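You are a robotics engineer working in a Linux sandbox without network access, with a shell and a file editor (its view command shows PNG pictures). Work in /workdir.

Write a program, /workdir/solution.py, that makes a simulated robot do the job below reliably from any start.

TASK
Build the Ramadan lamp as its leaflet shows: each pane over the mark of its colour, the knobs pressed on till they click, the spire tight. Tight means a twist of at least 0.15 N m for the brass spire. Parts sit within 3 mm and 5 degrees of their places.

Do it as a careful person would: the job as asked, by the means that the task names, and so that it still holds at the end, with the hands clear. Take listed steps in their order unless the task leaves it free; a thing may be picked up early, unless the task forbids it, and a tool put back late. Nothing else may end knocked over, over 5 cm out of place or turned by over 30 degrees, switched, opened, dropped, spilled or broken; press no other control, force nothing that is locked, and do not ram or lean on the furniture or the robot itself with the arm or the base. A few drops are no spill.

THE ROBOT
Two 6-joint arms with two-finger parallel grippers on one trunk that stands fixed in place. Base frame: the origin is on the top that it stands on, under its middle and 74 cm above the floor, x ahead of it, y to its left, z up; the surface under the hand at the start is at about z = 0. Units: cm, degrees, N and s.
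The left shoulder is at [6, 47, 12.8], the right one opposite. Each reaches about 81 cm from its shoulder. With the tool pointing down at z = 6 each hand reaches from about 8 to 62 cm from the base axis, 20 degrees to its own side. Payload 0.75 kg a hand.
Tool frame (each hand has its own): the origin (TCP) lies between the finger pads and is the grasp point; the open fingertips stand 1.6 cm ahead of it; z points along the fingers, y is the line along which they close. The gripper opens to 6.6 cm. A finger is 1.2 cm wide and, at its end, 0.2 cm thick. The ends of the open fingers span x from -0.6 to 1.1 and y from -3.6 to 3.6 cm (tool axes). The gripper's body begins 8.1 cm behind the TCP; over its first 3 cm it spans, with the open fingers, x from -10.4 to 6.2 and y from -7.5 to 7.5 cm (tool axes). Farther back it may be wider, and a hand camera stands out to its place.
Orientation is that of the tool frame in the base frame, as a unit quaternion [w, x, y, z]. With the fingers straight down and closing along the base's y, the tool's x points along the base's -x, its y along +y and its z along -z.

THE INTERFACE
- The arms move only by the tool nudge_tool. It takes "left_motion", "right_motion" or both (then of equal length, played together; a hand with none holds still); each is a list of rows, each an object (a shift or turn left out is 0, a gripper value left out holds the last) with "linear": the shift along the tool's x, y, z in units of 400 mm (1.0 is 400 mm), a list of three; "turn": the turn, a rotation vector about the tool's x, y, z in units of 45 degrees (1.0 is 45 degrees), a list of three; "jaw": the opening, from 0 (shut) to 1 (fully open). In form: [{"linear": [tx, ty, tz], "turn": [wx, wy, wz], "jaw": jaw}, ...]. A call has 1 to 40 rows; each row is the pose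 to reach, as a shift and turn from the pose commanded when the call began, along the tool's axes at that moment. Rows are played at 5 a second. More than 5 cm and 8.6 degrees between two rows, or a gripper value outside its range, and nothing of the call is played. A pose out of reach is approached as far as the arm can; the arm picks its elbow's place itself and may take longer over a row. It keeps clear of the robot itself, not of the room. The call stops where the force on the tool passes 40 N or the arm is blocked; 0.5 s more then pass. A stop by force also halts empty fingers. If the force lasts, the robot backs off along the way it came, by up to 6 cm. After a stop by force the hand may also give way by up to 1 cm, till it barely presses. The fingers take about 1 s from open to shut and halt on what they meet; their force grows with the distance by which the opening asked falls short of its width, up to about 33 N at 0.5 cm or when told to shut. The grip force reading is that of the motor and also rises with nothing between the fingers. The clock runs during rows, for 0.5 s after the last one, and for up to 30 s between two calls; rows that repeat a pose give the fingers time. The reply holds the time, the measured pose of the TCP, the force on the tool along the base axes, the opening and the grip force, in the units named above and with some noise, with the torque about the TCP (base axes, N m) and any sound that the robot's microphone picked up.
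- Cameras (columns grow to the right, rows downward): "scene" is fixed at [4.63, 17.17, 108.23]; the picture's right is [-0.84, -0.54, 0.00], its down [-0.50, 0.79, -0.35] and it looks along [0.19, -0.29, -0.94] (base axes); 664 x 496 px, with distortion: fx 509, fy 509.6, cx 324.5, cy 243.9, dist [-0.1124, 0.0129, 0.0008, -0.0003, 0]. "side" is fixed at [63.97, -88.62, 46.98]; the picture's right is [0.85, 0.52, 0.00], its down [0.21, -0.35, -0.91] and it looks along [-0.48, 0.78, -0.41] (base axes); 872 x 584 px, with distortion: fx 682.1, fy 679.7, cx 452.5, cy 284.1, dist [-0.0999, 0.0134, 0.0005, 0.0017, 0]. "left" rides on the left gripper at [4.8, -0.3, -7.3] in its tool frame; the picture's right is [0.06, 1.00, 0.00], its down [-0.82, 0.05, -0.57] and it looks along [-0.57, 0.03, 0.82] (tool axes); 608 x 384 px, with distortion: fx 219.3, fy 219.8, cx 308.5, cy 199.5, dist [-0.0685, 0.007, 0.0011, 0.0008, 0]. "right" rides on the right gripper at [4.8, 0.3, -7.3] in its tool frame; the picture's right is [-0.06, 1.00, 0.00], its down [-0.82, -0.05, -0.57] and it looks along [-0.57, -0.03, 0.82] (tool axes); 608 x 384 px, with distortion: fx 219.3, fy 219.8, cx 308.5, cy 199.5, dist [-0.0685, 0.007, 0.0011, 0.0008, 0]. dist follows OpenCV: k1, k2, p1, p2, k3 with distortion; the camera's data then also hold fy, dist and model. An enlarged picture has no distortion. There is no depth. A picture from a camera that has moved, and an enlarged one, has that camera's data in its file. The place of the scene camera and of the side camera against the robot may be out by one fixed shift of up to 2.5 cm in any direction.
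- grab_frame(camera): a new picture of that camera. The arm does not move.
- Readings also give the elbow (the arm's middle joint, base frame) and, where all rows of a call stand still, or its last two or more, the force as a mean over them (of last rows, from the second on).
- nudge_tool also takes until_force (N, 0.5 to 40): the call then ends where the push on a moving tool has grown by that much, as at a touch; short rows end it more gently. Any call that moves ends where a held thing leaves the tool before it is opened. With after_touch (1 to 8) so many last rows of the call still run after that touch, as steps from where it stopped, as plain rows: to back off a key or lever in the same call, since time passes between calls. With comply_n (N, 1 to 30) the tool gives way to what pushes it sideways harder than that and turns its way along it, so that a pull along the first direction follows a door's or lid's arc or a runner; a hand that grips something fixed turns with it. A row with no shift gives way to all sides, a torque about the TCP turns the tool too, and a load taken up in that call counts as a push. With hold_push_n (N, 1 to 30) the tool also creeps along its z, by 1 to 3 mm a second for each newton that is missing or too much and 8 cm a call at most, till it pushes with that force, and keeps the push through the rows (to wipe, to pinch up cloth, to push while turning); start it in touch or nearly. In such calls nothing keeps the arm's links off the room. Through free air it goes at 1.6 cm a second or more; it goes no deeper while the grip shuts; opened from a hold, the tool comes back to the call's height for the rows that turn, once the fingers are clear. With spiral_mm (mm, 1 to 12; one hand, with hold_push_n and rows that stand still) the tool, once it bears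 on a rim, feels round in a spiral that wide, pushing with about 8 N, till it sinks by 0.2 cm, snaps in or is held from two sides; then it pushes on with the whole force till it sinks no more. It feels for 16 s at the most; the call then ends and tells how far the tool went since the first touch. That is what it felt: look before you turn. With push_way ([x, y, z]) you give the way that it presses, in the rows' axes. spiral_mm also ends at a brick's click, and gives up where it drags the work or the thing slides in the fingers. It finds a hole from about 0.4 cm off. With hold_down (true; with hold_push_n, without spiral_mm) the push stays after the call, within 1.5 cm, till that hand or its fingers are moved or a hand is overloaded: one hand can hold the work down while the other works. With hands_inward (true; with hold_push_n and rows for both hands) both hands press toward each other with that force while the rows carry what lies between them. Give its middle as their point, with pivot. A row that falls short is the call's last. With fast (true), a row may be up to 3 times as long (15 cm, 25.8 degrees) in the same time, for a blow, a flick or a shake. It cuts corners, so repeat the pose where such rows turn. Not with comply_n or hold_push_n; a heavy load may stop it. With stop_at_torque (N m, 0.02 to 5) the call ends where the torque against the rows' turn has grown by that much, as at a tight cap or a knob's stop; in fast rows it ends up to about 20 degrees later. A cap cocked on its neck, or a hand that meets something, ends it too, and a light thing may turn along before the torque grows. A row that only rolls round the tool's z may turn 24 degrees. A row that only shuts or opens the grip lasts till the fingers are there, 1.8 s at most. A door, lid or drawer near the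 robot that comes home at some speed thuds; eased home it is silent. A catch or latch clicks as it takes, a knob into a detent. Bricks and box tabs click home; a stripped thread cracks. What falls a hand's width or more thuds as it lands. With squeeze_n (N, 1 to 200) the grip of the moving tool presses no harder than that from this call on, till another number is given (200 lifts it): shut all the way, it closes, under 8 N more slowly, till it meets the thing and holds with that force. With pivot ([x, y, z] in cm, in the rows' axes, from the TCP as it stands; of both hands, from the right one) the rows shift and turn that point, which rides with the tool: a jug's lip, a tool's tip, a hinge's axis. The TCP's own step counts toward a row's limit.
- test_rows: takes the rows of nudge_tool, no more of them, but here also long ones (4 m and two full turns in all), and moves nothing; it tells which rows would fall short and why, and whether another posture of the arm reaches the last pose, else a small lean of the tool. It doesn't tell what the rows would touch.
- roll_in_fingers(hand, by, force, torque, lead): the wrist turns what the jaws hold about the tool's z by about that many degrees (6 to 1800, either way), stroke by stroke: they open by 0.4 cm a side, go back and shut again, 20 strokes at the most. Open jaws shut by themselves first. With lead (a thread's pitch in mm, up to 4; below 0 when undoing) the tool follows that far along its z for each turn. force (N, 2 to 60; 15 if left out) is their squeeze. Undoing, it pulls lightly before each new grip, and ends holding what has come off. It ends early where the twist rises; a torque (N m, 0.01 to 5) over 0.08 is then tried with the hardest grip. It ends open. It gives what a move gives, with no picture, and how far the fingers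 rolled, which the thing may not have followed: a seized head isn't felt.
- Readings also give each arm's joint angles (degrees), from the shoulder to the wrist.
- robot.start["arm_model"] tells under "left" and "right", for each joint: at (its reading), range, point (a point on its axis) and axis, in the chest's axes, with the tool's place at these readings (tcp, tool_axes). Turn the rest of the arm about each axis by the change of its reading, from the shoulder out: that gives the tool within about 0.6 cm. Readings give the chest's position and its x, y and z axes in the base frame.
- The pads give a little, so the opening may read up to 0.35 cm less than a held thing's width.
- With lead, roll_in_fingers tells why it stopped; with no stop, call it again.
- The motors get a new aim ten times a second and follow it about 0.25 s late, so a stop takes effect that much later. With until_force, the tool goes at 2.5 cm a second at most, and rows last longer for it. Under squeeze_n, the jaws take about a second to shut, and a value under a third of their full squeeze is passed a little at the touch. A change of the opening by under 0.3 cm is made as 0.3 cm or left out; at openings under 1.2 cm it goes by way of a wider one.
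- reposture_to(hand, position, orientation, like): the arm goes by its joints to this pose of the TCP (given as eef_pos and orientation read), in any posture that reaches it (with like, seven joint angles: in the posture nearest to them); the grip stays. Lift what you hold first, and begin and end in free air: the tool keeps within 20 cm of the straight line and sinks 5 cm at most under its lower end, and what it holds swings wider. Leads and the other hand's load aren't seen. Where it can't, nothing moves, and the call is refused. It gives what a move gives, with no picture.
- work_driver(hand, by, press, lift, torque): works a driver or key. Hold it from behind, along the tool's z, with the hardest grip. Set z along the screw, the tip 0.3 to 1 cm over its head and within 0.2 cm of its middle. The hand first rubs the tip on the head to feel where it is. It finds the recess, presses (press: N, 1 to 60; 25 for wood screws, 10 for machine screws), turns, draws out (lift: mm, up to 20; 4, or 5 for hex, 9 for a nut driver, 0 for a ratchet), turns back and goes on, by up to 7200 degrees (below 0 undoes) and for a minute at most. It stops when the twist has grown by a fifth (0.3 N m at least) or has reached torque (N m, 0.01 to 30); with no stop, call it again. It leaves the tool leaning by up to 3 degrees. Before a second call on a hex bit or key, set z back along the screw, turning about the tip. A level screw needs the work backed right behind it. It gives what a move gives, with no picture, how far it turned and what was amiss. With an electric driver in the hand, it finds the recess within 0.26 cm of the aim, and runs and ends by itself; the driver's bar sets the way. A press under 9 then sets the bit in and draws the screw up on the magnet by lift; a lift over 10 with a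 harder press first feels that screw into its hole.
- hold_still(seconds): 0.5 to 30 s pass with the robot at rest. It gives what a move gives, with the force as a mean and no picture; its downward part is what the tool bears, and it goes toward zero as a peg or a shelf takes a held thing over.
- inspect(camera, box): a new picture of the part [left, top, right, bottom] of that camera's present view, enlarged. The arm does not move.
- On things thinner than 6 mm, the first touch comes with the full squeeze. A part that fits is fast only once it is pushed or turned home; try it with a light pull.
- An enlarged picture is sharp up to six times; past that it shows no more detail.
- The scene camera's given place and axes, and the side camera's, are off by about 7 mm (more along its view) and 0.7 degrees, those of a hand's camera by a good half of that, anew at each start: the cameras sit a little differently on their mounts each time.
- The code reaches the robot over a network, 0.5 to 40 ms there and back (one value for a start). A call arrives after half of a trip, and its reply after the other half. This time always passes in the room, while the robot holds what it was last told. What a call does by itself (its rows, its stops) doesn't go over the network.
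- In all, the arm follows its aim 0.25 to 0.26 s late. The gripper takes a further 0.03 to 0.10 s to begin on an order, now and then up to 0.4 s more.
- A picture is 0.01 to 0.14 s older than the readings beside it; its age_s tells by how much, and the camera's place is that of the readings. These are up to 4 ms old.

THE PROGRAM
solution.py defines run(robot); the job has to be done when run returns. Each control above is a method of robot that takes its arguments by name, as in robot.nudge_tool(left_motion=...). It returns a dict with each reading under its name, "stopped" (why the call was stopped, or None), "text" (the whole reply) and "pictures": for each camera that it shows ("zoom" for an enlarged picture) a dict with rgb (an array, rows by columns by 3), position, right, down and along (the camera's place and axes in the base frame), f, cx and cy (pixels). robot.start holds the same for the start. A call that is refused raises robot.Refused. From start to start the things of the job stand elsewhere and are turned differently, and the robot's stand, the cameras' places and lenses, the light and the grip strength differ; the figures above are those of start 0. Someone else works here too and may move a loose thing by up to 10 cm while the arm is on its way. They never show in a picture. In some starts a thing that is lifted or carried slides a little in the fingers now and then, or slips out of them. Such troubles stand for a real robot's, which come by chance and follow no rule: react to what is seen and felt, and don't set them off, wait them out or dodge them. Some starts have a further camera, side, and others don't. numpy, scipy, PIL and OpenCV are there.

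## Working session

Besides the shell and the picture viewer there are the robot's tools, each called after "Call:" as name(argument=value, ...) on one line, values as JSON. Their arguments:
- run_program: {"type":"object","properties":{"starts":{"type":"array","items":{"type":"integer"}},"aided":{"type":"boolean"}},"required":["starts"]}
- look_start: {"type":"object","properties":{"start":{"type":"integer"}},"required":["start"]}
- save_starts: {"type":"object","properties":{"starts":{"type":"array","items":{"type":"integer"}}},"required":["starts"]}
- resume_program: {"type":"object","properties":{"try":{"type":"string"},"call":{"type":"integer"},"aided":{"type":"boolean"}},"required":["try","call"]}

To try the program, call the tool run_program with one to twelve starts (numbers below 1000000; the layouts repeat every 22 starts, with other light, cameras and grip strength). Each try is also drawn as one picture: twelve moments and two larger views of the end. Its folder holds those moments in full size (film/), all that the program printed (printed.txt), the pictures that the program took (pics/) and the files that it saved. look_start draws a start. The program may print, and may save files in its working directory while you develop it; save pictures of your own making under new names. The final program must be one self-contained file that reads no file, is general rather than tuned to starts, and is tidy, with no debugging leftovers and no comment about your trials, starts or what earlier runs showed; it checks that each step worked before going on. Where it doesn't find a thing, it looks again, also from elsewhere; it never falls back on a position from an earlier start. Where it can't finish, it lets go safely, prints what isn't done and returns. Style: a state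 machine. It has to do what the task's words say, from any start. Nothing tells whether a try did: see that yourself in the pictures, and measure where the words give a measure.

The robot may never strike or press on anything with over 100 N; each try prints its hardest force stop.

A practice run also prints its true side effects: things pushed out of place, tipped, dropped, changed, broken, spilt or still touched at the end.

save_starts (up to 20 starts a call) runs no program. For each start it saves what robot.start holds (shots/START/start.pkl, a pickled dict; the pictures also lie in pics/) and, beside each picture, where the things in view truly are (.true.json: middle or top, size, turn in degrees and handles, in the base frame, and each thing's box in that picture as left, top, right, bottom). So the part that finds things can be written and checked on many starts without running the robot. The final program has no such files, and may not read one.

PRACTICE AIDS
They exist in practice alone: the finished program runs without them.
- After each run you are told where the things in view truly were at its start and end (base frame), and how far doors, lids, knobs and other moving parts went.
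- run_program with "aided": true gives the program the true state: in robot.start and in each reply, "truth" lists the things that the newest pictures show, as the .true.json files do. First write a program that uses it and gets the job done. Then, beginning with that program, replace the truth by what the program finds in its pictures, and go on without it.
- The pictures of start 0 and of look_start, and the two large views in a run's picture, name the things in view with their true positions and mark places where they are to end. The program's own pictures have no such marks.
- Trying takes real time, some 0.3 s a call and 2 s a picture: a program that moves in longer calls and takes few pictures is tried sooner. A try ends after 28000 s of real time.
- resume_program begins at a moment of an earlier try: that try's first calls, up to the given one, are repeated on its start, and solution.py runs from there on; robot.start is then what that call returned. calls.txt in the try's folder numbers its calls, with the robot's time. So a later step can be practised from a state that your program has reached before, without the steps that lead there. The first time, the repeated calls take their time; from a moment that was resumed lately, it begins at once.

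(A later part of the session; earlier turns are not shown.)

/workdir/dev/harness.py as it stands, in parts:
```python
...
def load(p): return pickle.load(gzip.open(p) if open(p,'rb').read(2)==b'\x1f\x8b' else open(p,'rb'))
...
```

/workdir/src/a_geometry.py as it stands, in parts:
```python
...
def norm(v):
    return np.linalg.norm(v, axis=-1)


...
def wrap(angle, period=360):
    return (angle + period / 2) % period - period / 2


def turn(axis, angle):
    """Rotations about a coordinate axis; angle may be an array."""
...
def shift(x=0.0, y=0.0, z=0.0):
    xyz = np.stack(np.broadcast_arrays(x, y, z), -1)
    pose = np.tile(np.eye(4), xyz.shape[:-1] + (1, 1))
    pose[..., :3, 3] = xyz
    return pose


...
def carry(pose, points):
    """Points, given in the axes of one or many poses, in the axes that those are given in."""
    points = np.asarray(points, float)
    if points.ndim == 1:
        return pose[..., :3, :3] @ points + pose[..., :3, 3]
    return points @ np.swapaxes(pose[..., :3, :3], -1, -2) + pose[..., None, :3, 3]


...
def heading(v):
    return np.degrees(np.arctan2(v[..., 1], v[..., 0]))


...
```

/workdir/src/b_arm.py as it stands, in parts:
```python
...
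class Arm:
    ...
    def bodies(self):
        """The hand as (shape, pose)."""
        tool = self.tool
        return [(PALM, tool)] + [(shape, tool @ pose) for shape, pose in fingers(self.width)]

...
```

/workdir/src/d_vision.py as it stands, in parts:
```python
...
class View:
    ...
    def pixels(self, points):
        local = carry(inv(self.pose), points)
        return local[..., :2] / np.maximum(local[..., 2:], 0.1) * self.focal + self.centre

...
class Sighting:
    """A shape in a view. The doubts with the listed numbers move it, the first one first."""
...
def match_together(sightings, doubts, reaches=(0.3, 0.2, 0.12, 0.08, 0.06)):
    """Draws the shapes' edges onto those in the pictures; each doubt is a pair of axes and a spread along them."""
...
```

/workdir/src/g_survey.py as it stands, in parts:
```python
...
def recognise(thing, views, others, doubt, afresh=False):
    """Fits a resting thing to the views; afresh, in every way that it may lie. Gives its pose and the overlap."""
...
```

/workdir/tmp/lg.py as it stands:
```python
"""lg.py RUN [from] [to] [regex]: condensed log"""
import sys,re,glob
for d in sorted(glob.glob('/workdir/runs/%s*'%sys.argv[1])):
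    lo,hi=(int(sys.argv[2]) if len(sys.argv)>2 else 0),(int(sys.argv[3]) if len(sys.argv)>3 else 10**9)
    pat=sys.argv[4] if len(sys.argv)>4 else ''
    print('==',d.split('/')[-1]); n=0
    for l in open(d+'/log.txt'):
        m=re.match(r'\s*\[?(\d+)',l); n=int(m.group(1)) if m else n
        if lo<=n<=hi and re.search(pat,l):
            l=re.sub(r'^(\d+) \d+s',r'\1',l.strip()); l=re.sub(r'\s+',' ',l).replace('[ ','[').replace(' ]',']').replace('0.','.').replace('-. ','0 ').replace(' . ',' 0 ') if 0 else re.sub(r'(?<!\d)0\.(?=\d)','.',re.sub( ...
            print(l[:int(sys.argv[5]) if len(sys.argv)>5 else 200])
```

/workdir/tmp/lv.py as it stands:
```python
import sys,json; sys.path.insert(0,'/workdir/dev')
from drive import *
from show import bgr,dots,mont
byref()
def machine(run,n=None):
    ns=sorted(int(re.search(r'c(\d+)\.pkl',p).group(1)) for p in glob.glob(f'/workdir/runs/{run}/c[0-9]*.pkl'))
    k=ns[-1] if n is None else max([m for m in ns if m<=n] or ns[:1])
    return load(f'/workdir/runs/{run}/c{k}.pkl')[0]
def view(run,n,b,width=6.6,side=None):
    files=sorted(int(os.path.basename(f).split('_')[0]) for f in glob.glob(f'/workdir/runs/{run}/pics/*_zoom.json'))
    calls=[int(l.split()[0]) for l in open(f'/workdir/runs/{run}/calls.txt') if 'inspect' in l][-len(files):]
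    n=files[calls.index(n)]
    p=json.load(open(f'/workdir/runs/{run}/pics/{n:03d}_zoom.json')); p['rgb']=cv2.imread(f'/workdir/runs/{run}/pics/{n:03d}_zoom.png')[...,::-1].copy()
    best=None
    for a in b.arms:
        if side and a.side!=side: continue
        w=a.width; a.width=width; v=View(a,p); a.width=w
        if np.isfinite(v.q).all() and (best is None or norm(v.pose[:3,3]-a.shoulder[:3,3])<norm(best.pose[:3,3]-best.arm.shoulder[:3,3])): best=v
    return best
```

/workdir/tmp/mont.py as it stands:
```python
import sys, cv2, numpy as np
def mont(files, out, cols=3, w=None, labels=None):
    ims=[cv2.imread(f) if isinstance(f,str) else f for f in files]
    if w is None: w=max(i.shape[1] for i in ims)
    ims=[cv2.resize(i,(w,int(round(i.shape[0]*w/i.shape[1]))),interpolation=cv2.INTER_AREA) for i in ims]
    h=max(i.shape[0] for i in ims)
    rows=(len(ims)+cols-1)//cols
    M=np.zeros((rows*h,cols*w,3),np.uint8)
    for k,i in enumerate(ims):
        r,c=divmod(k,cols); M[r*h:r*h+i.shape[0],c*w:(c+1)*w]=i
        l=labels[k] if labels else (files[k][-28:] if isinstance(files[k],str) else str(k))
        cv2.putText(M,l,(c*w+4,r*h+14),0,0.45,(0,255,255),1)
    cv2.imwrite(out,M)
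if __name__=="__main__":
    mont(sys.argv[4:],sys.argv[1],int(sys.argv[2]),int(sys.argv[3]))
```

```bash
cd /workdir; python tmp/lg.py 038_start0 300 345 '' 200 | grep -v "state\|T held"; python tmp/lg.py 038_start0 440 1250 '' 150 | grep -v "state\|T held\|locate\|width\|seated\| T " | cut -c1-130 | head -120
```

```text
== 038_start0
301 sight red pane [-.94 -.04 -.02 -.19 -.59 -.64] base [-.02 -.04 -.06] [0. -0. .05] .72/140 .98/215 .83/934 .80/1096 .86/221 .88/742
309 over [-.19 -.05 10.21] [-6. 5.7 26.4]
311 in 1.55 .15 [-.27 .06 10.05] [-7.8 7. 30.6]
318 sight red pane [.2 -.01 -.12 -.83 -17.13 -.02] base [.06 -.07 -.03] [-.01 -.02 .04] .65/123 .75/215 .82/949 .80/1074 .83/351 .88/757
321 over [-.12 0. 9.96] [-10.7 14.3 22.8]
322 in 1.46 .15 [-.12 .01 9.96] [-8.4 8.7 28.9]
329 sight red pane [.22 -.01 -.13 .44 -16.2 .04] base [.02 -.05 -.05] [.01 -.03 .04] .90/138 .81/206 .80/704 .79/704 .83/370 .85/779
[330] None left hand out of reach, approached as far as the arm can: row 5 (row 5: joint 5 at its end (1 is at the shoulder); short by .2 cm and 4.0 degrees)
330 SETBACK the left arm was stopped: out of reach
330 SETBACK no room for the hand to come in
330 SETBACK no room for the hand to come in
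[332] T red pane [24.6 16.1 16.4] -44.0 40
[333] T red pane [38.2 35.3 10.9] -7.0 38
[335] T red pane [37.8 36.1 10.5] -7.0 38
== 038_start0
444 sight red pane [.03 -.08 -.06 -.27 -.12 -.49] base [.11 -.13 .01] [.02 .01 -.01] .83/102 .84/61 .80/735 .78/1096 .87/1008 .87/
449 move left 0 0 seat
469 at grip -.03 [.04 .07 -.03] [.8 -.6 2.6]
479 sight red pane [-1.12 0. 1.58 .55 1.87 -.79] base [.09 -.02 -.02] [0. -0. -0.] .84/119 .80/965 .81/1025
487 sight red pane [-.71 -.34 .02 -1.21 -1.51 -.54] base [.06 -.04 -.01] [.02 .01 0.] .71/76 .80/211 .79/966 .79/1094 .80/111 .86/
493 over [.4 .11 10.13] [3.1 11.9 27.7]
494 in 1.63 .15 [.42 .04 10.13] [3.6 11.7 30.4]
501 sight red pane [.29 .07 -.5 .64 -15.3 .33] base [.11 -.07 -.02] [-.03 -.02 -.02] .66/82 .72/193 .80/868 .78/985 .80/165 .85/11
502 over [-.08 -.14 8.75] [2.2 11.2 9.4]
506 in .24 .59 [.07 -.19 8.74] [5. 3.7 25.]
507 home 8.72 .38 [.09 -.19 8.72] [4.2 2.9 31.]
514 sight red pane [-.15 .18 .08 -.26 -14.68 -.97] base [.06 -.1 -.08] [-.01 -0. .05] .76/130 .91/197 .82/617 .76/617 .76/269 .85/
517 over [-.67 .01 8.97] [1.3 -11.8 2.4]
521 in .0 .13 [-.61 -.02 8.5] [1. -10.3 2.2]
530 home 5.52 .61 [-.68 -.27 5.52] [.6 -5.2 3.4]
537 sight red pane [-.01 .01 .02 .73 .28 .73] base [.08 -.04 -.1] [-.03 -.05 .06] .82/132 .90/189 .79/485 .77/485 .81/202 .85/1096
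543 over [.11 .01 9.23] [-.5 9.6 -3.9]
549 in -.15 -.08 [.05 .05 8.35] [1.1 -4.5 2.8]
570 home .7 .76 [.05 -.04 .7] [-2.1 3.8 15.]
572 SETBACK the red pane does not go in
572 SETBACK no room for the hand to come in
572 SETBACK no room for the hand to come in
590 put -.04 [6. -.7 16.]
598 move left 0 0 seat
616 at grip -.01 [.04 .01 -.01] [1.3 -1.4 1.7]
625 sight green pane [-.28 -.01 1.12 .46 -8.05 -.19] base [.04 -.09 0.] [0. 0. 0.] .88/109 .79/983 .77/1017
633 sight green pane [.12 -.09 .02 .08 -.06 .16] base [.03 -.12 -.02] [-0. .01 -.03] .63/136 .87/191 .79/952 .77/1065 .83/653 .90/
638 over [.03 .03 9.12] [.9 -4.1 2.9]
642 in .0 -.01 [-.01 .02 8.5] [.4 -4.1 3.]
654 home 4.36 .66 [.04 -.09 4.36] [.5 -2.4 3.3]
661 sight green pane [-.07 0. .01 .05 .27 .01] base [.05 -.14 -.02] [-.04 .01 -.05] .65/136 .82/191 .80/942 .78/1011 .83/650 .89/1
667 over [-0. -.01 8.96] [2.1 -9.5 3.3]
670 in -.02 -.03 [0. -0. 8.48] [2.9 -10. 3.2]
681 home 4.75 .67 [.02 -.14 4.75] [.7 -3. 4.4]
688 sight green pane [.05 .03 .02 -.12 .02 -.04] base [.05 -.11 -.03] [-.03 -.03 -.04] .67/138 .80/191 .81/917 .78/1012 .84/653 .9
692 over [.02 -.09 9.2] [2.9 -10.3 4.2]
697 in -.13 -.13 [.03 -.03 8.37] [2.3 -9.4 3.6]
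720 home -.0 .83 [.03 -.07 -0.] [-1.3 6.6 16.6]
726 sight green pane [.02 -0. .01 .23 -.05 -.48] base [.04 -.13 -.04] [-.01 -.04 -0.] .82/87 .69/11 .86/597 .81/862 .90/666 .89/88
726 down [-0. -.09 -.01]
734 sight green pane [-.03 .26 -.03 1.07 .26 -.5] base [.02 -.14 -.01] [0. -.02 -.04] .70/86 .90/47 .82/719 .79/1099 .84/804 .86/9
739 move left 1 0 seat
744 SETBACK the green pane has shifted
748 move left 0 0 seat
766 at grip -.07 [.06 .04 -.07] [-1.4 .1 1.4]
774 sight green pane [-.66 -0. 1.29 .64 0. -.66] base [.04 -.16 -.06] [0. -0. 0.] .82/122 .82/861 .81/943
782 sight green pane [-.5 -.12 -.08 .34 .47 -.79] base [.05 -.16 -.04] [.01 .01 .04] .75/137 .88/188 .82/804 .80/934 .87/682 .81/1
788 over [.01 .1 9.22] [4.7 -9.7 2.9]
795 in -.04 .13 [-0. .01 8.46] [4.3 -8.7 3.3]
818 home .03 .78 [.1 -.06 .03] [-1.3 4.4 16.5]
824 sight green pane [-.23 .01 .02 .3 -.54 .64] base [.06 -.19 -0.] [.01 .01 0.] .76/103 .80/67 .76/500 .78/788 .86/963 .83/990
824 down [-.04 -.29 -.01]
832 sight green pane [.59 .14 .05 -.16 .04 -.42] base [.05 -.2 .03] [.02 .02 -.03] .72/131 .85/107 .77/662 .76/970 .89/933 .85/979
832 SETBACK the green pane is not home
839 sight green pane [-.15 .09 0. .12 -.27 -.08] base [.05 -.17 -0.] [-0. 0. 0.] .93/84 .82/735 .82/899
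851 at grip -.03 [-.08 0. -.03] [2. 5.2 2.2]
858 sight green pane [-.06 -.07 .68 -.32 1.5 -.28] base [.07 -.19 .02] [0. 0. 0.] .89/165 .88/696 .86/773
867 sight green pane [-.01 -.04 -.16 .1 .12 -.56] base [.03 -.2 -0.] [.1 -0. -.01] .93/141 .72/205 .85/740 .84/847 .74/460 .84/850
870 over [-.02 -.08 10.04] [-5. -9. -3.6]
879 in -.07 -.26 [-.01 -.07 8.43] [4.4 10.5 3.5]
902 home .03 .8 [.03 .11 .03] [1.7 2. 9.5]
908 sight green pane [.02 0. .07 .62 -.01 .37] base [.04 -.2 .02] [.08 0. .03] .87/40 .56/27 .80/614 .84/746 .86/679 .84/798
908 down [.07 .02 -.05]
916 sight green pane [.01 .08 -.01 .04 .15 -.36] base [.06 -.19 .02] [.07 -0. .02] .91/92 .53/70 .83/731 .83/856 .82/754 .83/830
921 move left 1 0 seat
940 at grip -.04 [-.04 .03 -.04] [-.4 .6 1.5]
948 sight green pane [-1.21 .05 .63 .34 -.83 -.42] base [.12 -.16 -.07] [0. 0. 0.] .84/140 .82/783 .79/895
957 sight green pane [-.69 .08 -.09 -.73 -5.44 -1.24] base [.14 -.15 -.09] [-.05 -.03 .03] .69/143 .91/207 .80/728 .76/831 .77/132
972 over [-.13 -.1 10.03] [-16.3 2.1 16.2]
973 in 1.53 .15 [-.08 -.15 10.03] [-14. -2.5 26.6]
980 sight green pane [.15 -0. -.13 -.44 -16. -.08] base [.15 -.07 -.03] [-.01 -.07 -.01] .62/140 .83/205 .81/684 .76/769 .78/192 .
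990 over [1.34 .36 8.57] [-2.5 -10.4 20.4]
993 in .07 .28 [1.36 .33 8.57] [-1.7 -10.2 23.]
994 home 8.58 .41 [1.37 .24 8.58] [-2.4 -9.5 28.9]
1001 sight green pane [-.77 .34 .3 .67 -23.07 -.15] base [.19 -.01 .02] [-.01 -.06 -.04] .52/110 .64/166 .74/687 .72/815 .73/225 .
1002 over [1.1 .86 9.17] [-2.7 1. -1.8]
1007 in -.1 -.06 [.86 1.36 8.4] [1.6 -1.4 2.7]
1009 home 8.25 .65 [.78 1.21 8.25] [1.6 -1.3 15.9]
1016 sight green pane [.73 -.34 -.42 -.25 3.33 1.2] base [.2 .05 -.04] [-.04 .01 .02] .92/135 .82/182 .72/388 .74/390 .77/192 .90/
1023 over [-.02 .01 9.18] [4.9 -5.3 1.8]
1030 in -.03 .26 [-0. -.05 8.47] [2.3 -3.1 1.2]
1050 home 1.19 .72 [.05 -.01 1.19] [-1.4 8.8 20.8]
1052 SETBACK the green pane does not go in
1058 sight green pane [-.12 .01 .13 -.12 .5 .07] base [.21 .06 -.02] [0. -0. 0.] .90/134 .74/224 .74/225
1068 sight green pane [.11 .01 -.1 -.15 .01 -.28] base [.19 .05 -.06] [0. -.02 .01] .85/137 .87/199 .78/308 .74/308 .76/160 .85/88
1074 over [-0. -.1 9.18] [-.1 -1.3 2.7]
1079 in -.03 .01 [-.05 -.08 8.47] [.1 -.3 2.5]
1099 home 1.43 .96 [-0. -.06 1.43] [.1 8.8 22.7]
1106 sight green pane [0. 0. -.02 -.12 -.09 -.15] base [.18 .01 -.11] [.02 0. .08] .85/139 .92/192 .73/365 .75/369 .80/176 .83/856
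1113 over [.01 .05 9.11] [1.4 -1.4 2.]
1119 in .02 .25 [.05 .01 8.52] [.3 -.2 2.9]
1139 home 1.45 .94 [.07 -.01 1.45] [.6 7.3 22.]
1146 sight green pane [.03 -.02 -.04 .14 -.12 .29] base [.18 .02 -.11] [0. -.01 .07] .89/137 .94/194 .76/399 .76/399 .80/188 .82/8
1152 over [-.04 -.06 9.19] [1. -.6 2.6]
1158 in -.01 .17 [.01 -.03 8.49] [-.1 .7 2.6]
1178 home 1.49 1.0 [.07 -.08 1.49] [.4 7.7 21.9]
1185 sight green pane [.03 -0. -.02 -.01 .04 .02] base [.19 .01 -.1] [.02 0. .05] .89/137 .93/194 .76/362 .74/362 .79/190 .82/856
1191 over [.02 .03 9.17] [5.3 -5.4 .5]
1198 in .02 .36 [.06 .01 8.52] [2.8 -3.5 1.8]
1218 home 1.42 .9 [.06 -.06 1.42] [.8 8.2 24.1]
1220 SETBACK the green pane does not go in
1229 put 1.68 [10.6 -5.4 16.]
1237 move left 0 0 seat
1241 SETBACK the red pane has shifted
1245 move left 10 10 seat
1249 SETBACK the red pane has shifted
```

```bash
cd /workdir; python tmp/lg.py 038_start0 272 302 '' 130 | grep -v "state"; python tmp/lg.py 038_start0 445 488 '' 130 | grep -v "state"; python tmp/lg.py 038_start0 917 958 '' 130 | grep -v "state"; python tmp/lg.py 038_start0 0 130 'calibrated' 300
```

```text
== 038_start0
272 locate red pane .62 .81 [36.04 36.01 5.71] 0
285 at grip .02 [.14 -.02 .02] [-.5 -.2 2.5]
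286 width .19
[287] T held red pane off [-.99 .03 -1.63] tilt 1
[288] T held red pane off [-1.08 .04 -1.48] tilt 1
[289] T held red pane off [-1.17 -.06 -.94] tilt 1
[290] T red pane [27.3 9.8 20.9] -43.0 1
[291] T held red pane off [-.97 -.04 -.09] tilt 1
293 sight red pane [-1.47 -.03 1.12 .52 -1.44 -.47] base [-.03 -.06 -.01] [0. 0. -0.] .86/116 .82/1079 .78/1183
[294] T red pane [27.4 9.6 19.] -43.0 2
301 sight red pane [-.94 -.04 -.02 -.19 -.59 -.64] base [-.02 -.04 -.06] [0. -0. .05] .72/140 .98/215 .83/934 .80/1096 .86/221 .88
[302] T held red pane off [.53 .08 .26] tilt 10
== 038_start0
449 locate red pane .74 .9 [35.9 27.54 5.7] 0
449 move left 0 0 seat
454 locate red pane .6 .76 [35.23 27.63 5.71] 1
469 at grip -.03 [.04 .07 -.03] [.8 -.6 2.6]
470 width .19
[471] T held red pane off [-.79 .1 -1.53] tilt 1
[472] T held red pane off [-.86 .03 -1.3] tilt 1
[473] T held red pane off [-.76 -0. -.72] tilt 1
[474] T red pane [17.3 7.8 20.6] -104.0 1
[475] T held red pane off [-1.5 .11 -.46] tilt 1
[476] T held red pane off [-1.22 -.01 .38] tilt 0
[477] T held red pane off [-.85 .01 .02] tilt 0
479 sight red pane [-1.12 0. 1.58 .55 1.87 -.79] base [.09 -.02 -.02] [0. -0. -0.] .84/119 .80/965 .81/1025
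[480] T held red pane off [-.79 .1 1.44] tilt 1
[481] T held red pane off [-.88 -.04 -.07] tilt 1
487 sight red pane [-.71 -.34 .02 -1.21 -1.51 -.54] base [.06 -.04 -.01] [.02 .01 0.] .71/76 .80/211 .79/966 .79/1094 .80/111 .86/
[488] T held red pane off [.73 .54 .4] tilt 12
== 038_start0
921 locate green pane .63 .79 [34.58 19.58 5.73] 1
921 move left 1 0 seat
926 locate green pane .6 .71 [34.42 19.57 5.73] 1
940 at grip -.04 [-.04 .03 -.04] [-.4 .6 1.5]
941 width .19
[942] T held green pane off [-1.04 -.01 -1.66] tilt 1
[942] T red pane [36.2 28.1 5.7] -7.0 0
[943] T green pane [35.2 19.7 9.3] -6.0 1
[944] T green pane [22.2 12.5 20.7] 17.0 1
[945] T held green pane off [-.75 -.34 -.38] tilt 1
[946] T held green pane off [-.87 -.06 -.15] tilt 1
948 sight green pane [-1.21 .05 .63 .34 -.83 -.42] base [.12 -.16 -.07] [0. 0. 0.] .84/140 .82/783 .79/895
[949] T green pane [22. 11.7 18.9] 16.0 5
[950] T held green pane off [-.99 .12 -.22] tilt 5
957 sight green pane [-.69 .08 -.09 -.73 -5.44 -1.24] base [.14 -.15 -.09] [-.05 -.03 .03] .69/143 .91/207 .80/728 .76/831 .77/132
[958] T held green pane off [.51 -.06 .29] tilt 15
== 038_start0
125 calibrated [29.76 .21 0. 0. 0. -18.59] [.01 .01 .01 .01 .01 .01 .01 .01 .02 .01 .01 .01 .01 .01 .01 .01 .01 .01]
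```

```bash
cd /workdir; ls runs/038_start0/n0[2-4]*.jpg | tr '\n' ' '; python tmp/mont.py tmp/m.png 1 1600 runs/038_start0/n0487.jpg runs/038_start0/n0957.jpg
```

```text
runs/038_start0/n0223.jpg runs/038_start0/n0231.jpg runs/038_start0/n0253.jpg runs/038_start0/n0261.jpg runs/038_start0/n0268.jpg runs/038_start0/n0272.jpg runs/038_start0/n0293.jpg runs/038_start0/n0301.jpg runs/038_start0/n0318.jpg runs/038_start0/n0329.jpg runs/038_start0/n0360.jpg runs/038_start0/n0365.jpg runs/038_start0/n0388.jpg runs/038_start0/n0396.jpg runs/038_start0/n0436.jpg runs/038_start0/n0444.jpg runs/038_start0/n0449.jpg runs/038_start0/n0454.jpg runs/038_start0/n0479.jpg runs/038_start0/n0487.jpg 
```

```bash
cd /workdir; python tmp/mont.py tmp/m.png 2 700 runs/038_start0/n0268.jpg runs/038_start0/n0272.jpg runs/038_start0/n0449.jpg runs/038_start0/n0454.jpg; python tmp/lg.py 038 0 3000 'locate.*pane' 130 | head -50
```

```text
== 038_start0
268 locate red pane .9 .88 [36.62 36.13 5.7] 0
272 locate red pane .62 .81 [36.04 36.01 5.71] 0
360 locate red pane .9 .89 [36.43 31.97 5.7] 0
365 locate red pane .66 .75 [36.16 31.96 5.71] 0
449 locate red pane .74 .9 [35.9 27.54 5.7] 0
454 locate red pane .6 .76 [35.23 27.63 5.71] 1
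598 locate green pane .81 .91 [34.68 15.26 5.7] 0
603 locate green pane .71 .71 [34.75 15.47 5.71] 0
739 locate green pane .65 .83 [35.02 20.04 5.7] 1
744 locate green pane .78 .76 [34.27 19.75 5.71] 1
748 locate green pane .71 .91 [35.55 23.67 5.7] 0
753 locate green pane .6 .74 [35.1 23.7 5.71] 1
921 locate green pane .63 .79 [34.58 19.58 5.73] 1
926 locate green pane .6 .71 [34.42 19.57 5.73] 1
1237 locate red pane .37 .67 [35.46 37.31 5.7] 0
1241 locate red pane .74 .77 [34.54 36.75 5.71] 0
1245 locate red pane .78 .68 [36.41 28.03 5.71] 0
1249 locate red pane .7 .76 [35.44 27.92 5.72] 1
1253 locate green pane .85 .69 [34.52 19.16 5.73] 1
1258 locate green pane .66 .62 [34.06 19.42 5.72] 1
1473 locate red pane .69 .83 [35.65 36.12 5.71] 1
1478 locate red pane .56 .75 [34.87 36.18 5.72] 1
1498 locate red pane .91 .86 [36.02 27.65 5.73] 1
1503 locate red pane .65 .71 [35.71 27.6 5.73] 1
== 038_start1
479 locate red pane .92 .88 [31.7 33.09 5.7] 0
483 locate red pane .75 .76 [32.05 32.99 5.7] 0
568 locate red pane .9 .91 [31.41 28.82 5.7] 0
572 locate red pane .73 .84 [31.43 28.82 5.7] 0
654 locate red pane .91 .91 [31.14 24.64 5.7] 0
658 locate red pane .91 .74 [30.56 24.66 5.7] 0
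991 locate green pane .79 .77 [30.35 12.1 5.7] 0
995 locate green pane .83 .84 [30.33 12.13 5.71] 0
1114 locate green pane .47 .84 [30.61 16.4 5.69] 0
1118 locate green pane .8 .89 [30.62 16.4 5.7] 0
1410 locate green pane .36 .71 [30.89 20.56 5.7] 1
1414 locate green pane .85 .78 [30.87 20.53 5.72] 0
1566 locate green pane .0 .67 [23.9 3.52 4.5] 0
1590 locate green pane .0 .91 [16.98 7.13 4.5] 1
1612 locate green pane .0 .86 [25.88 4.79 4.5] 0
== 038_start2
359 locate red pane .9 .84 [47.77 26.69 5.7] 0
364 locate red pane .78 .77 [47.85 26.76 5.7] 0
447 locate red pane .7 .9 [44.57 19.05 5.7] 0
452 locate red pane .76 .77 [44.84 18.91 5.7] 0
535 locate red pane .89 .92 [46.32 22.83 5.7] 0
539 locate red pane .9 .73 [45.96 23.01 5.7] 0
== 038_start3
200 locate red pane .92 .88 [38.61 37.42 5.7] 0
```

View /workdir/tmp/m.png

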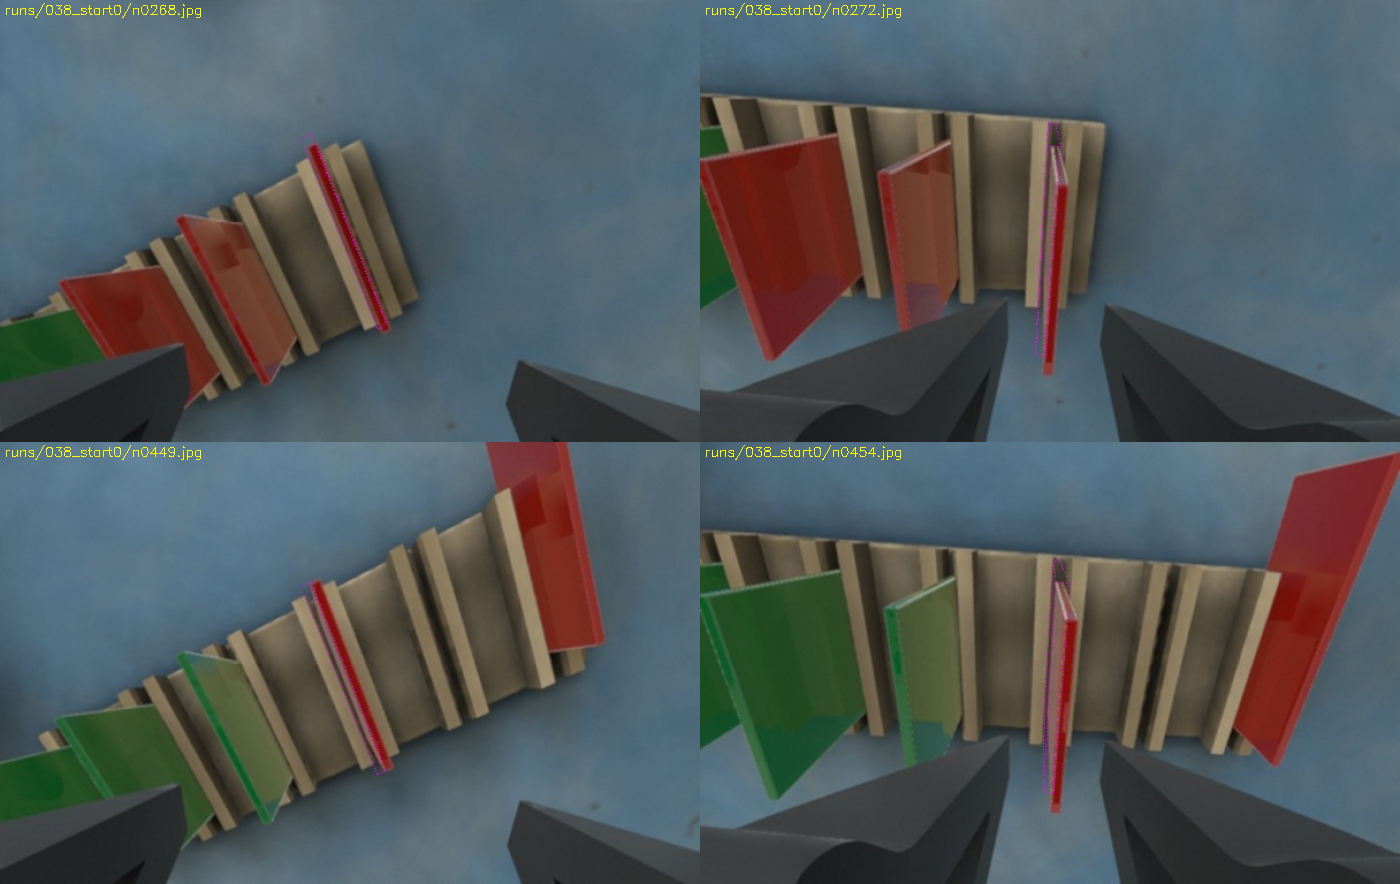

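```bash
cd /workdir; f(){ python tmp/lg.py $1 $2 $3 '' ${4:-140} | grep -v "state\|T held\|==" ; }; f 038_start0 824 834; f 038_start3 905 921;  f 038_start3 800 833 100| grep -v sight; f 038_start1 300 402; f 038_start3 1290 1350
```

```text
824 sight green pane [-.23 .01 .02 .3 -.54 .64] base [.06 -.19 -0.] [.01 .01 0.] .76/103 .80/67 .76/500 .78/788 .86/963 .83/990
824 down [-.04 -.29 -.01]
[825] T green pane [28.4 4.8 8.1] -104.0 0
832 sight green pane [.59 .14 .05 -.16 .04 -.42] base [.05 -.2 .03] [.02 .02 -.03] .72/131 .85/107 .77/662 .76/970 .89/933 .85/979
832 seated [.41 .04 .02 -.22 .04 -.21] .78
832 SETBACK the green pane is not home
905 home .04 .81 [-.06 -.1 .04] [-1.4 -.5 13.8]
911 sight green pane [0. 0. 0. .2 -.05 .13] base [-.04 -0. .02] [.04 -.01 -.07] .95/99 .72/18 .89/404 .84/659 .88/940 .89/947
911 down [-.08 .03 0.]
[912] T green pane [22.7 1.8 8.1] -148.0 0
919 sight green pane [.47 .12 .03 .5 -.15 .01] base [-.02 -.02 .03] [.01 .01 -.08] .77/85 .82/95 .89/459 .85/769 .87/1037 .86/1088
919 seated [.44 .11 0. .47 -.16 .14] .8
919 SETBACK the green pane is not home
803 home 3.28 .65 [.02 -.05 3.28] [-1.4 1.6 4.3]
[805] T green pane [22.7 1.9 18.4] -148.0 1
814 over [-.01 .08 8.88] [2.7 -12.4 3.6]
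817 in -.02 .05 [.04 .09 8.48] [2.9 -11.9 2.2]
830 home 4.0 .72 [.04 -.02 4.] [.3 -5.1 2.2]
[832] T green pane [22.7 1.9 18.1] -148.0 1
832 SETBACK the green pane does not go in
[833] T green pane [22.7 1.9 21.] -148.0 1
315 at grip -.01 [-.07 -.12 .15] [-6.2 5.2 -.6]
316 width 2.86
[318] T battery candle [40.8 12.9 8.] 76.0 1
[319] T battery candle [19.4 3.9 20.6] 60.0 1
322 sight candle [-.04 -.11 -.05 -.21 .03 .04] base [-.01 -.02 -.03] [0. -0. 0.] .87/219 .19/702 .19/966
322 SETBACK the frame is not where it was
[323] T battery candle [25.8 41.7 26.6] 123.0 1
327 lamp [18.88 4.1 -.04 -.03 -.01 42.34] .17
334 SETBACK no room for the hand to come in
334 SETBACK no room for the hand to come in
[336] T battery candle [40.8 12.6 7.6] 81.0 1
352 put .01 [1.9 -1.5 13.4]
361 before pull .83
372 post 1.46
[373] T six-sided frame [26.5 0. 7.3] -85.0 0
373 pull [.74 -.41 -.14] [8.5 -16.8 -1.4] 1.46
[374] T six-sided frame [24.5 1.5 7.3] -91.0 0
374 pull [.45 .42 -.22] [9.6 -15.1 -3.7] 1.46
[375] T six-sided frame [23.1 2.8 7.3] -92.0 0
375 pull [.5 .28 -.22] [9.1 -13.2 -3.9] 1.43
[376] T six-sided frame [21.3 4. 7.3] -93.0 0
376 pull [.2 .16 -.13] [10.1 -12.6 -6.1] 1.43
[377] T six-sided frame [19.5 5.1 7.3] -96.0 0
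377 pull [-.1 .11 -.07] [8.6 -11.3 -6.9] 1.39
383 lamp [18.83 5.26 .01 .03 .05 23.59] .88
386 locate candle .93 .94 [40.67 12.89 4.32] 0
386 move left 15 15 seat
392 locate candle .94 .95 [40.67 12.93 4.34] 0
400 at grip 2.32 [.17 -.07 2.66] [-8.6 7.5 -2.6]
400 SETBACK the fingers do not get down beside the candle
1293 in .05 .75 [.03 -.02 .35] [-1.7 -5.3 10.7]
1295 home .37 .82 [.04 .01 .37] [-3.8 -7.8 18.6]
1301 sight knob [-0. 0. .05 .06 -.37 .05] base [.01 .02 -.06] [-.09 .02 .06] .89/146 .76/140 .67/97 .78/285 .85/184 .85/245
1301 down [.03 .01 .39]
1302 press .81 [-2.1 -4.3 12.5] 1.16
1303 press .8 [1. -1.2 16.1] 1.16
1304 press .78 [-1. -3.6 20.6] 1.16
1305 press .78 [-.2 -1.8 24.] 1.16
1306 press .78 [-.3 -2.3 27.] 1.16
1307 press .79 [-.2 -1.6 31.5] 1.16
1316 sight knob [-.03 -.02 .11 .14 -.52 .69] base [-.02 -.02 -.04] [-.04 .06 .04] .79/180 .77/195 .90/143 .87/405 .89/174 .87/246
1316 seated [-.05 -0. .15 .18 -.52 .86] .78
1316 SETBACK the knob is not home
1323 sight knob [.04 -.01 0. -1.14 -1.21 -.06] base [-.02 -.03 .03] [0. 0. 0.] .80/164 .85/59 .81/173
1338 on cone -.21 [.04 -.04 -.21] [2.2 -4.1 9.6]
1340 press .75 [-.1 6. 2.3] .92
1341 press .64 [.3 3.6 6.2] .97
1342 press .55 [-.6 4.4 9.9] 1.03
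1343 press .48 [1.7 -1.6 16.4] 1.05
1344 press .35 [-.9 6.1 15.3] 1.11
1345 press .35 [1.3 .6 20.9] 1.11
[1346] None heard: snap
1346 press -.01 [1.7 -.1 24.] 1.19
```

```bash
cd /workdir; f(){ python tmp/lg.py $1 $2 $3 '' ${4:-140} | grep -v "state\|T held\|==" ; }; f 038_start3 1840 1890; f 038_start3 2030 2300 200;  python tmp/mont.py tmp/m.png 1 1500 runs/038_start0/n0832.jpg runs/038_start3/n0919.jpg runs/038_start1/n0322.jpg
```

```text
1841 sight blue bead [.05 .03 .01 -0. .23 -.96] base [.03 .02 .02] [.06 -.07 .01] .85/412 .81/383 .75/224 .78/273 .81/257 .85/246
1841 seated [.02 .03 -.01 0. .2 -.85] .83
[1845] T white bead [33.9 2.5 .8] 54.0 0
[1846] T white bead [30.4 7.6 .8] 54.0 0
1847 locate white bead .0 .08 [34.2 2.14 .8] 0
1847 SETBACK the white bead is not where it was
1867 searched True []
1871 locate white bead .91 .93 [30.23 7.81 .8] 0
1871 move left 30 30 seat
1875 locate white bead .93 .96 [30.25 7.82 .8] 0
1881 at grip 1.6 [.53 -.4 1.99] [-6.7 6.7 -.3]
1881 SETBACK the fingers do not get down beside the white bead
1886 locate white bead .9 .89 [30.24 7.8 .8] 0
1886 move left 30 30 seat
2034 sight spire [-.04 -.08 -.2 -.09 .54 .04] base [-.01 0. .03] [.04 -.09 .03] .96/169 .96/224 .83/95 .87/177 .62/41 .86/169
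2037 over [.11 .03 .76] [.7 -2.7 .7]
2043 on rod .78 .3789188233256304 [.7 -1.5 2.2] [.14 -.03 .64] -150 150
[2044] T brass dome [19.9 6.8 18.9] 32.0 1
[2044] T white bead [20. 6.8 23.3] 112.0 1
[2046] T blue bead [20.1 6.5 21.5] -66.0 2
[2046] T white bead [20.1 6.5 23.4] 112.0 2
[2047] T brass dome [20. 6.5 19.1] 32.0 2
[2048] T white bead [20.1 6.2 23.4] 112.0 3
[2049] T blue bead [20.1 6.2 21.6] -66.0 3
[2051] T brass dome [19.9 6.2 19.2] 32.0 3
[2051] T white bead [19.9 6. 23.5] 112.0 3
[2052] T blue bead [19.8 6.1 21.6] -66.0 4
[2053] T white bead [19.5 6.1 23.5] 111.0 4
[2054] T brass dome [19.6 6.4 19.2] 31.0 3
[2054] T blue bead [19.5 6.3 21.6] -67.0 3
[2055] T white bead [19.3 6.4 23.5] 111.0 3
[2056] T blue bead [19.3 6.6 21.6] -66.0 3
[2057] T brass dome [19.4 6.7 19.1] 32.0 3
[2057] T white bead [19.2 6.8 23.5] 111.0 3
[2058] T blue bead [19.3 7. 21.6] -66.0 4
[2058] T white bead [19.2 7.1 23.5] 112.0 4
[2059] T brass dome [19.5 7. 19.2] 32.0 4
[2060] T brass dome [19.3 7.3 19.5] 32.0 8
[2060] T blue bead [19.1 7.6 21.9] -65.0 8
[2060] T white bead [18.9 7.8 23.8] 113.0 8
[2060] stopped in row 2 (left hand): the held thing left the tool; the commanded pose is now the measured one stopped in row 2 (left hand): the held thing left the tool; the commanded pose is now the 
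2060 SETBACK the left arm was stopped: stopped in row 2 (left hand): the held thing left the tool; the commanded pose is now the measured one
[2062] T brass dome [18.9 6.8 19.6] 32.0 8
[2062] T blue bead [18.5 6.8 22.] -66.0 8
[2062] T white bead [18.2 6.9 23.8] 113.0 8
2070 sight spire [.19 .78 -.66 -.54 -1.04 1.31] base [-.01 -.01 .01] [.03 .01 -.01] .95/205 .96/250 .87/95 .88/172 .43/51 .81/204
2070 seated [-0. -.01 .28 -.11 -.12 111.05] .96
2070 SETBACK the spire is not home
2077 sight spire [.02 .02 .04 .15 -.01 -.51] base [-.04 -.03 .08] [0. 0. 0.] .96/206 .78/112 .81/171
2092 at grip -.19 [-0. -.07 -.19] [2.7 -6.7 4.7]
2093 width 2.24
2097 on rod .9 .39967364958630824 [3.1 -8.9 7.1] [.02 0. .15] -150 150
[2103] T brass dome [19.6 6.7 18.9] 32.0 1
[2103] T white bead [19.6 6.8 23.3] 106.0 1
2115 stroke [.05 .07 .03 .05 .07 .03 .05 .04 .01 .05 .04 .03 .05 .04 .03 .06 .02] [19.57 6.93 25.91] [.3 -1.1 .4] 2.24
2148 stroke [.03 .05 .04 .07 .03 .01 .01 .02 .05 .03 .01 .04 0. .02 .03 .02 .05 .04 .01 .06 .03] [19.74 6.77 26.24] [-2.5 3.6 .4] 2.35
2180 stroke [.01 .04 .02 .02 .02 .04 .03 .05 .06 .03 .03 .03 .05 .03 .05 .01 .02 .02 .05 .06 .07] [19.74 6.73 26.24] [-.1 -.5 .1] 2.35
2206 stroke [.04 .04 .06 .03 .03 .03 .02 .02 .01 .02 .05 .01 .02 .02 .04 .02 .04 .05 .05 .01 .05] [19.74 6.77 26.01] [-2.2 4.7 .1] 2.35
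[2230] T white bead [19.6 6.3 23.3] 98.0 1
[2231] stopped in row 2 (left hand): the held thing left the tool; the commanded pose is now the measured one stopped in row 2 (left hand): the held thing left the tool; the commanded pose is now the 
2231 SETBACK the left arm was stopped: stopped in row 2 (left hand): the held thing left the tool; the commanded pose is now the measured one
2240 sight spire [.51 -.27 .27 -.05 -1.95 -.49] base [-.09 -.09 -0.] [0. 0. 0.] .49/205 .31/247 .83/102 .88/168 .17/38 .83/188
2240 seated [.8 .02 .83 -1.7 -.39 -174.96] .39
2252 sight spire [1.33 -.37 -.6 .02 -.54 -.95] base [-.12 -.07 .02] [.04 -.02 -.03] .95/216 .92/240 .18/38 .84/245 .19/38 .84/199
2252 seated [-.01 0. -.07 .31 -.48 -175.39] .93
2252 SETBACK the spire is not home
2259 sight spire [.12 .02 .04 -.25 -.31 .54] base [-.09 -.1 .03] [0. -0. -0.] .96/204 .74/112 .70/170
2272 at grip -.04 [.01 -.07 -.04] [1.4 -6.5 2.5]
2273 width 2.4
2277 on rod .87 .3651988431014921 [3.1 -8.1 6.5] [.09 .09 -.16] -150 150
2286 tight [.05 .05 .02 .04 .07 .16 .27 .38] 2.5902756246908964 [19.72 6.89 25.58]
2297 sight spire [-0. 0. -.02 -.11 -.2 -.87] base [-.02 -.01 .05] [.05 -.04 -.04] .95/204 .95/245 .88/115 .85/178 .00/0 .88/190
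2297 seated [.02 0. -.07 -.14 -.16 1.15] .95
END cpu 218 MB 385
```

View /workdir/tmp/m.png

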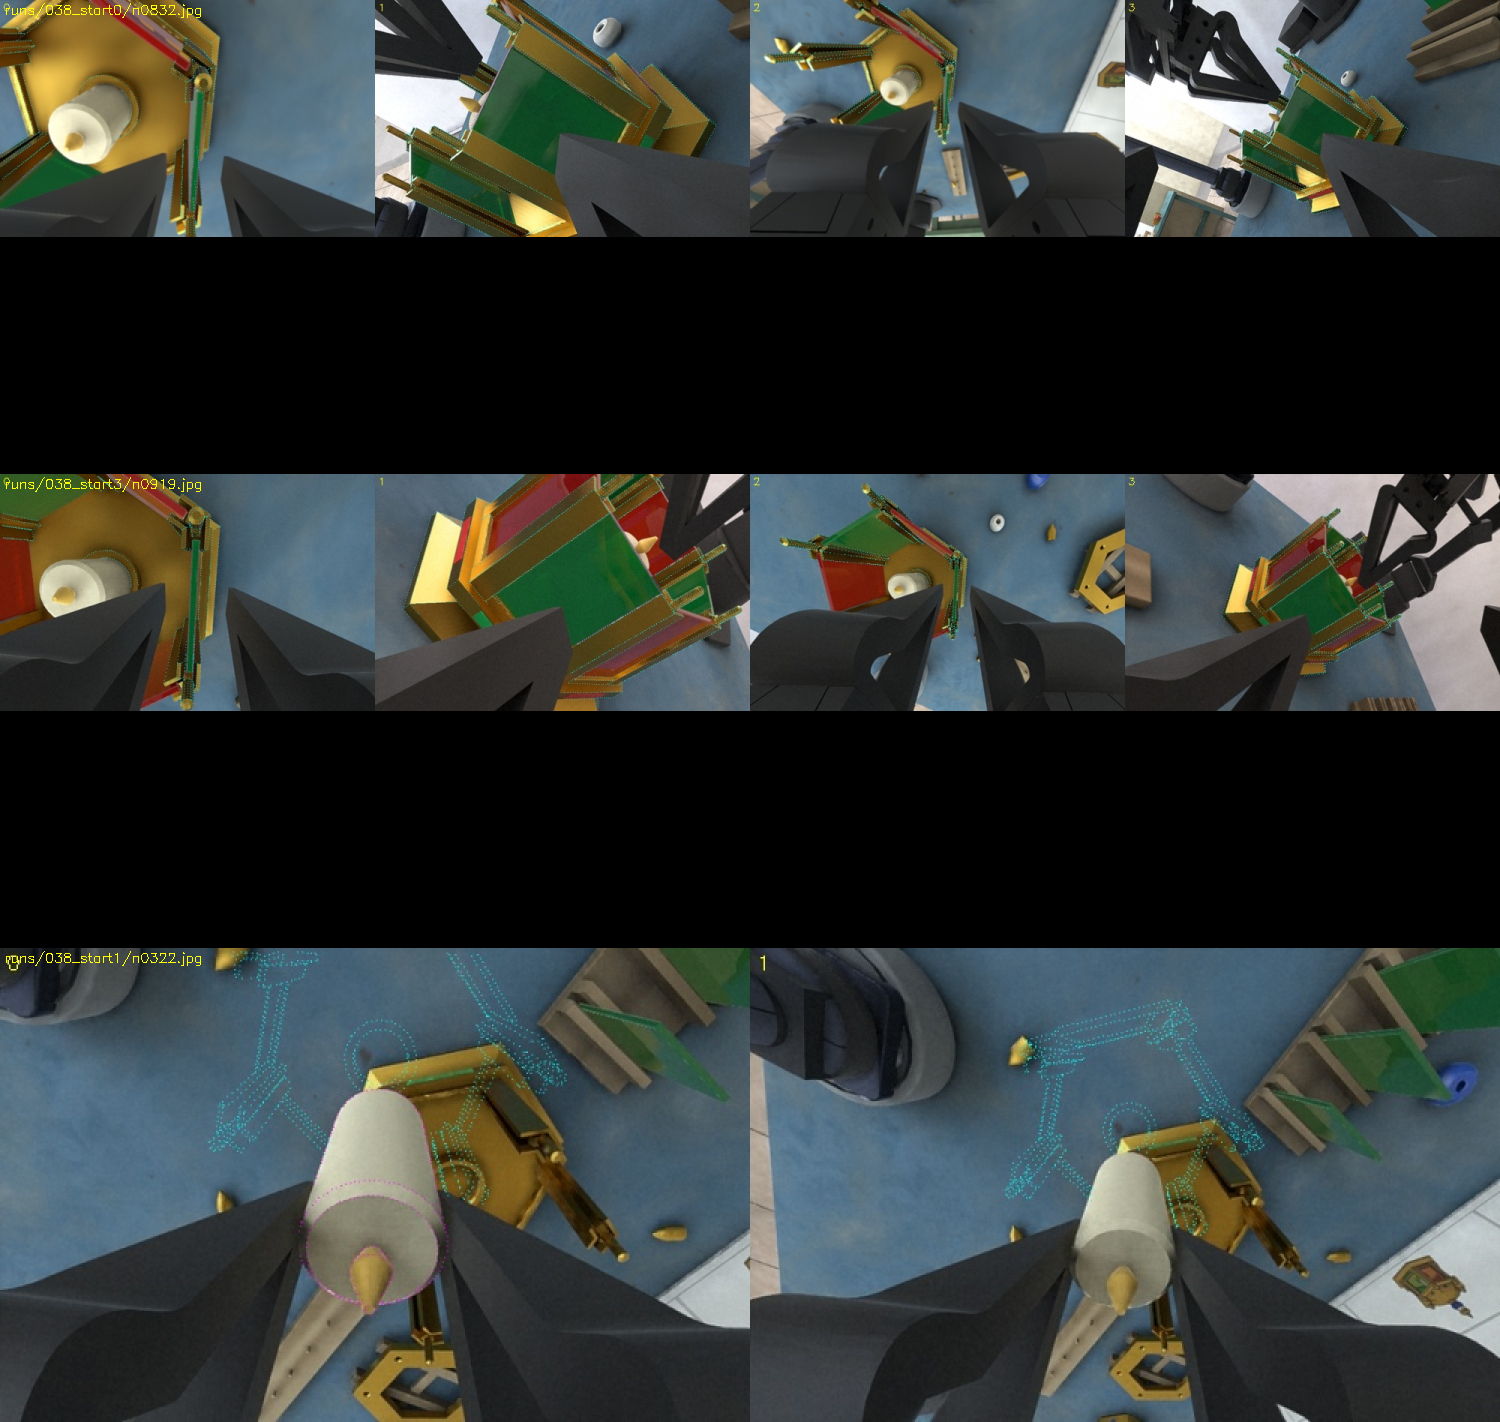

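```bash
cd /workdir; python tmp/lg.py 038_start1 126 322 ' T six|lamp|pull' 120; cat > tmp/p2.py <<'E'
from lv import *
import json
rng=np.random.default_rng(0)
for st,calls in {0:[272,365,454,603,753],1:[483,572,658,995],2:[364,452,539],3:None}.items():
    run='038_start%d'%st
    if calls is None:
        L=[l for l in open(f'/workdir/runs/{run}/log.txt') if 'locate' in l and 'pane' in l]; calls=[int(l.split()[0]) for l in L[1::2]][:6]
    T=json.load(open(f'/workdir/shots/{st}/pics/000_scene.true.json')); T=[t for t in (T['things'] if 'things' in T else list(T.values())[0]) if 'pane' in t['name']]
    for n in calls:
        b=machine(run,n).bench; v=view(run,n,b,2.1,'left')
        c=[t for t in b.things if t.kind.shape is PANE and t not in b.lamp]; th=min(c,key=lambda t:norm(v.pixels(t.middle)-v.size/2))
        t=min(T,key=lambda t:norm(np.array(t['centre'])-th.middle)); true=shift(*t['centre'][:2],1.2)@turn(Z,t['yaw'])
        s0=(inv(true)@th.pose)[:2,3]; th.pose=true@shift(*rng.normal(size=2)*.15); oth=b.bodies(th)
        p,f=recognise(th,[v],oth,0.4); s=Sighting(v,PANE,p,oth); match_together([s],[(shift(*carry(p,PANE.middle)),RESTING)],FINE)
        e=lambda p:np.r_[carry(inv(true)@p,(0,0,8))[:2],wrap(heading((inv(true)@p)[:3,0]),180)]
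        print(st,n,'survey',s0,'tint',e(p),round(f,2),'edges',e(s.pose),round(s.agreeing,2))
E
cd tmp; python p2.py
```

```text
== 038_start1
259 state pull
266 before pull .83
[279] T six-sided frame [32. -.7 7.3] -89.0 0
279 pull [1.38 .15 -.18] [12.1 -16.2 -1.7] 1.5
[280] T six-sided frame [30.2 1.3 7.3] -81.0 0
280 pull [1.15 .73 -.22] [13. -10.4 -2.6] 1.46
[281] T six-sided frame [27.9 1.9 7.3] -77.0 0
281 pull [.62 .42 -.16] [11.8 -8.4 -5.9] 1.43
[282] T six-sided frame [25.4 2.1 7.3] -77.0 0
282 pull [-.06 .04 -.13] [10.9 -6.8 -3.7] 1.43
[283] T six-sided frame [23. 2.4 7.3] -78.0 0
283 pull [-.47 -.27 -.08] [8.4 -8.8 -5.8] 1.43
[284] T six-sided frame [21.2 3.2 7.3] -78.0 0
284 pull [-.39 -.12 .01] [9.3 -8.8 -5.7] 1.43
[285] T six-sided frame [19.6 4. 7.3] -77.0 0
285 pull [-.13 -.01 .09] [8.9 -10.8 -5.9] 1.43
287 state find_lamp
291 lamp [18.87 4.12 .02 0. -.03 42.37] .83
[292] T six-sided frame [27.6 -.2 7.3] -78.0 0
322 state find_lamp
0 272 survey [-0.21  0.08] tint [-0.22  0.06  0.43] 0.61 edges [-0.14  0.07 -0.31] 0.69
0 365 survey [-0.2  -0.02] tint [-0.19 -0.04  0.17] 0.69 edges [-0.16 -0.02 -0.07] 0.65
0 454 survey [-0.1  -0.01] tint [-0.15 -0.03  0.12] 0.58 edges [-0.11 -0.01 -0.22] 0.65
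0 603 survey [ 0.11 -0.09] tint [-0.03 -0.06  0.25] 0.73 edges [-0.04 -0.04  0.05] 0.63
0 753 survey [ 0.02 -0.2 ] tint [-0.13  0.27  0.33] 0.57 edges [-0.13  0.24  0.04] 0.73
1 483 survey [-0.3   0.08] tint [-0.42  0.12 -0.65] 0.75 edges [-0.39  0.12 -0.7 ] 0.69
1 572 survey [-0.3   0.08] tint [-0.51  0.11 -0.52] 0.73 edges [-0.47  0.09 -0.52] 0.85
1 658 survey [-0.6   0.07] tint [-0.46  0.1  -0.58] 0.91 edges [-0.48  0.1  -0.7 ] 0.67
1 995 survey [-0.4  -0.02] tint [-0.42  0.11 -0.54] 0.83 edges [-0.47  0.12 -0.65] 0.85
2 364 survey [0.28 0.1 ] tint [ 0.31  0.1  -0.96] 0.78 edges [ 0.34  0.08 -1.22] 0.76
2 452 survey [0.41 0.04] tint [ 0.25  0.09 -1.05] 0.76 edges [ 0.22  0.09 -0.73] 0.75
2 539 survey [0.41 0.04] tint [ 0.23  0.08 -0.96] 0.9 edges [ 0.24  0.09 -0.72] 0.57
3 205 survey [-0.21  0.07] tint [-0.22  0.22 -0.01] 0.79 edges [-0.26  0.22  0.23] 0.8
3 296 survey [-0.12  0.19] tint [-0.27  0.13  0.32] 0.78 edges [-0.28  0.15  0.31] 0.77
3 413 survey [-0.22  0.17] tint [-0.22  0.15  0.28] 0.77 edges [-0.25  0.16  0.23] 0.83
3 501 survey [-0.12  0.19] tint [-0.13  0.24  0.02] 0.8 edges [-0.14  0.24  0.08] 0.79
3 614 survey [-0.21  0.07] tint [-0.13  0.21 -0.12] 0.74 edges [-0.13  0.24 -0.07] 0.84
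3 708 survey [-0.32  0.16] tint [-0.29  0.26  0.03] 0.82 edges [-0.26  0.25 -0.12] 0.65
```

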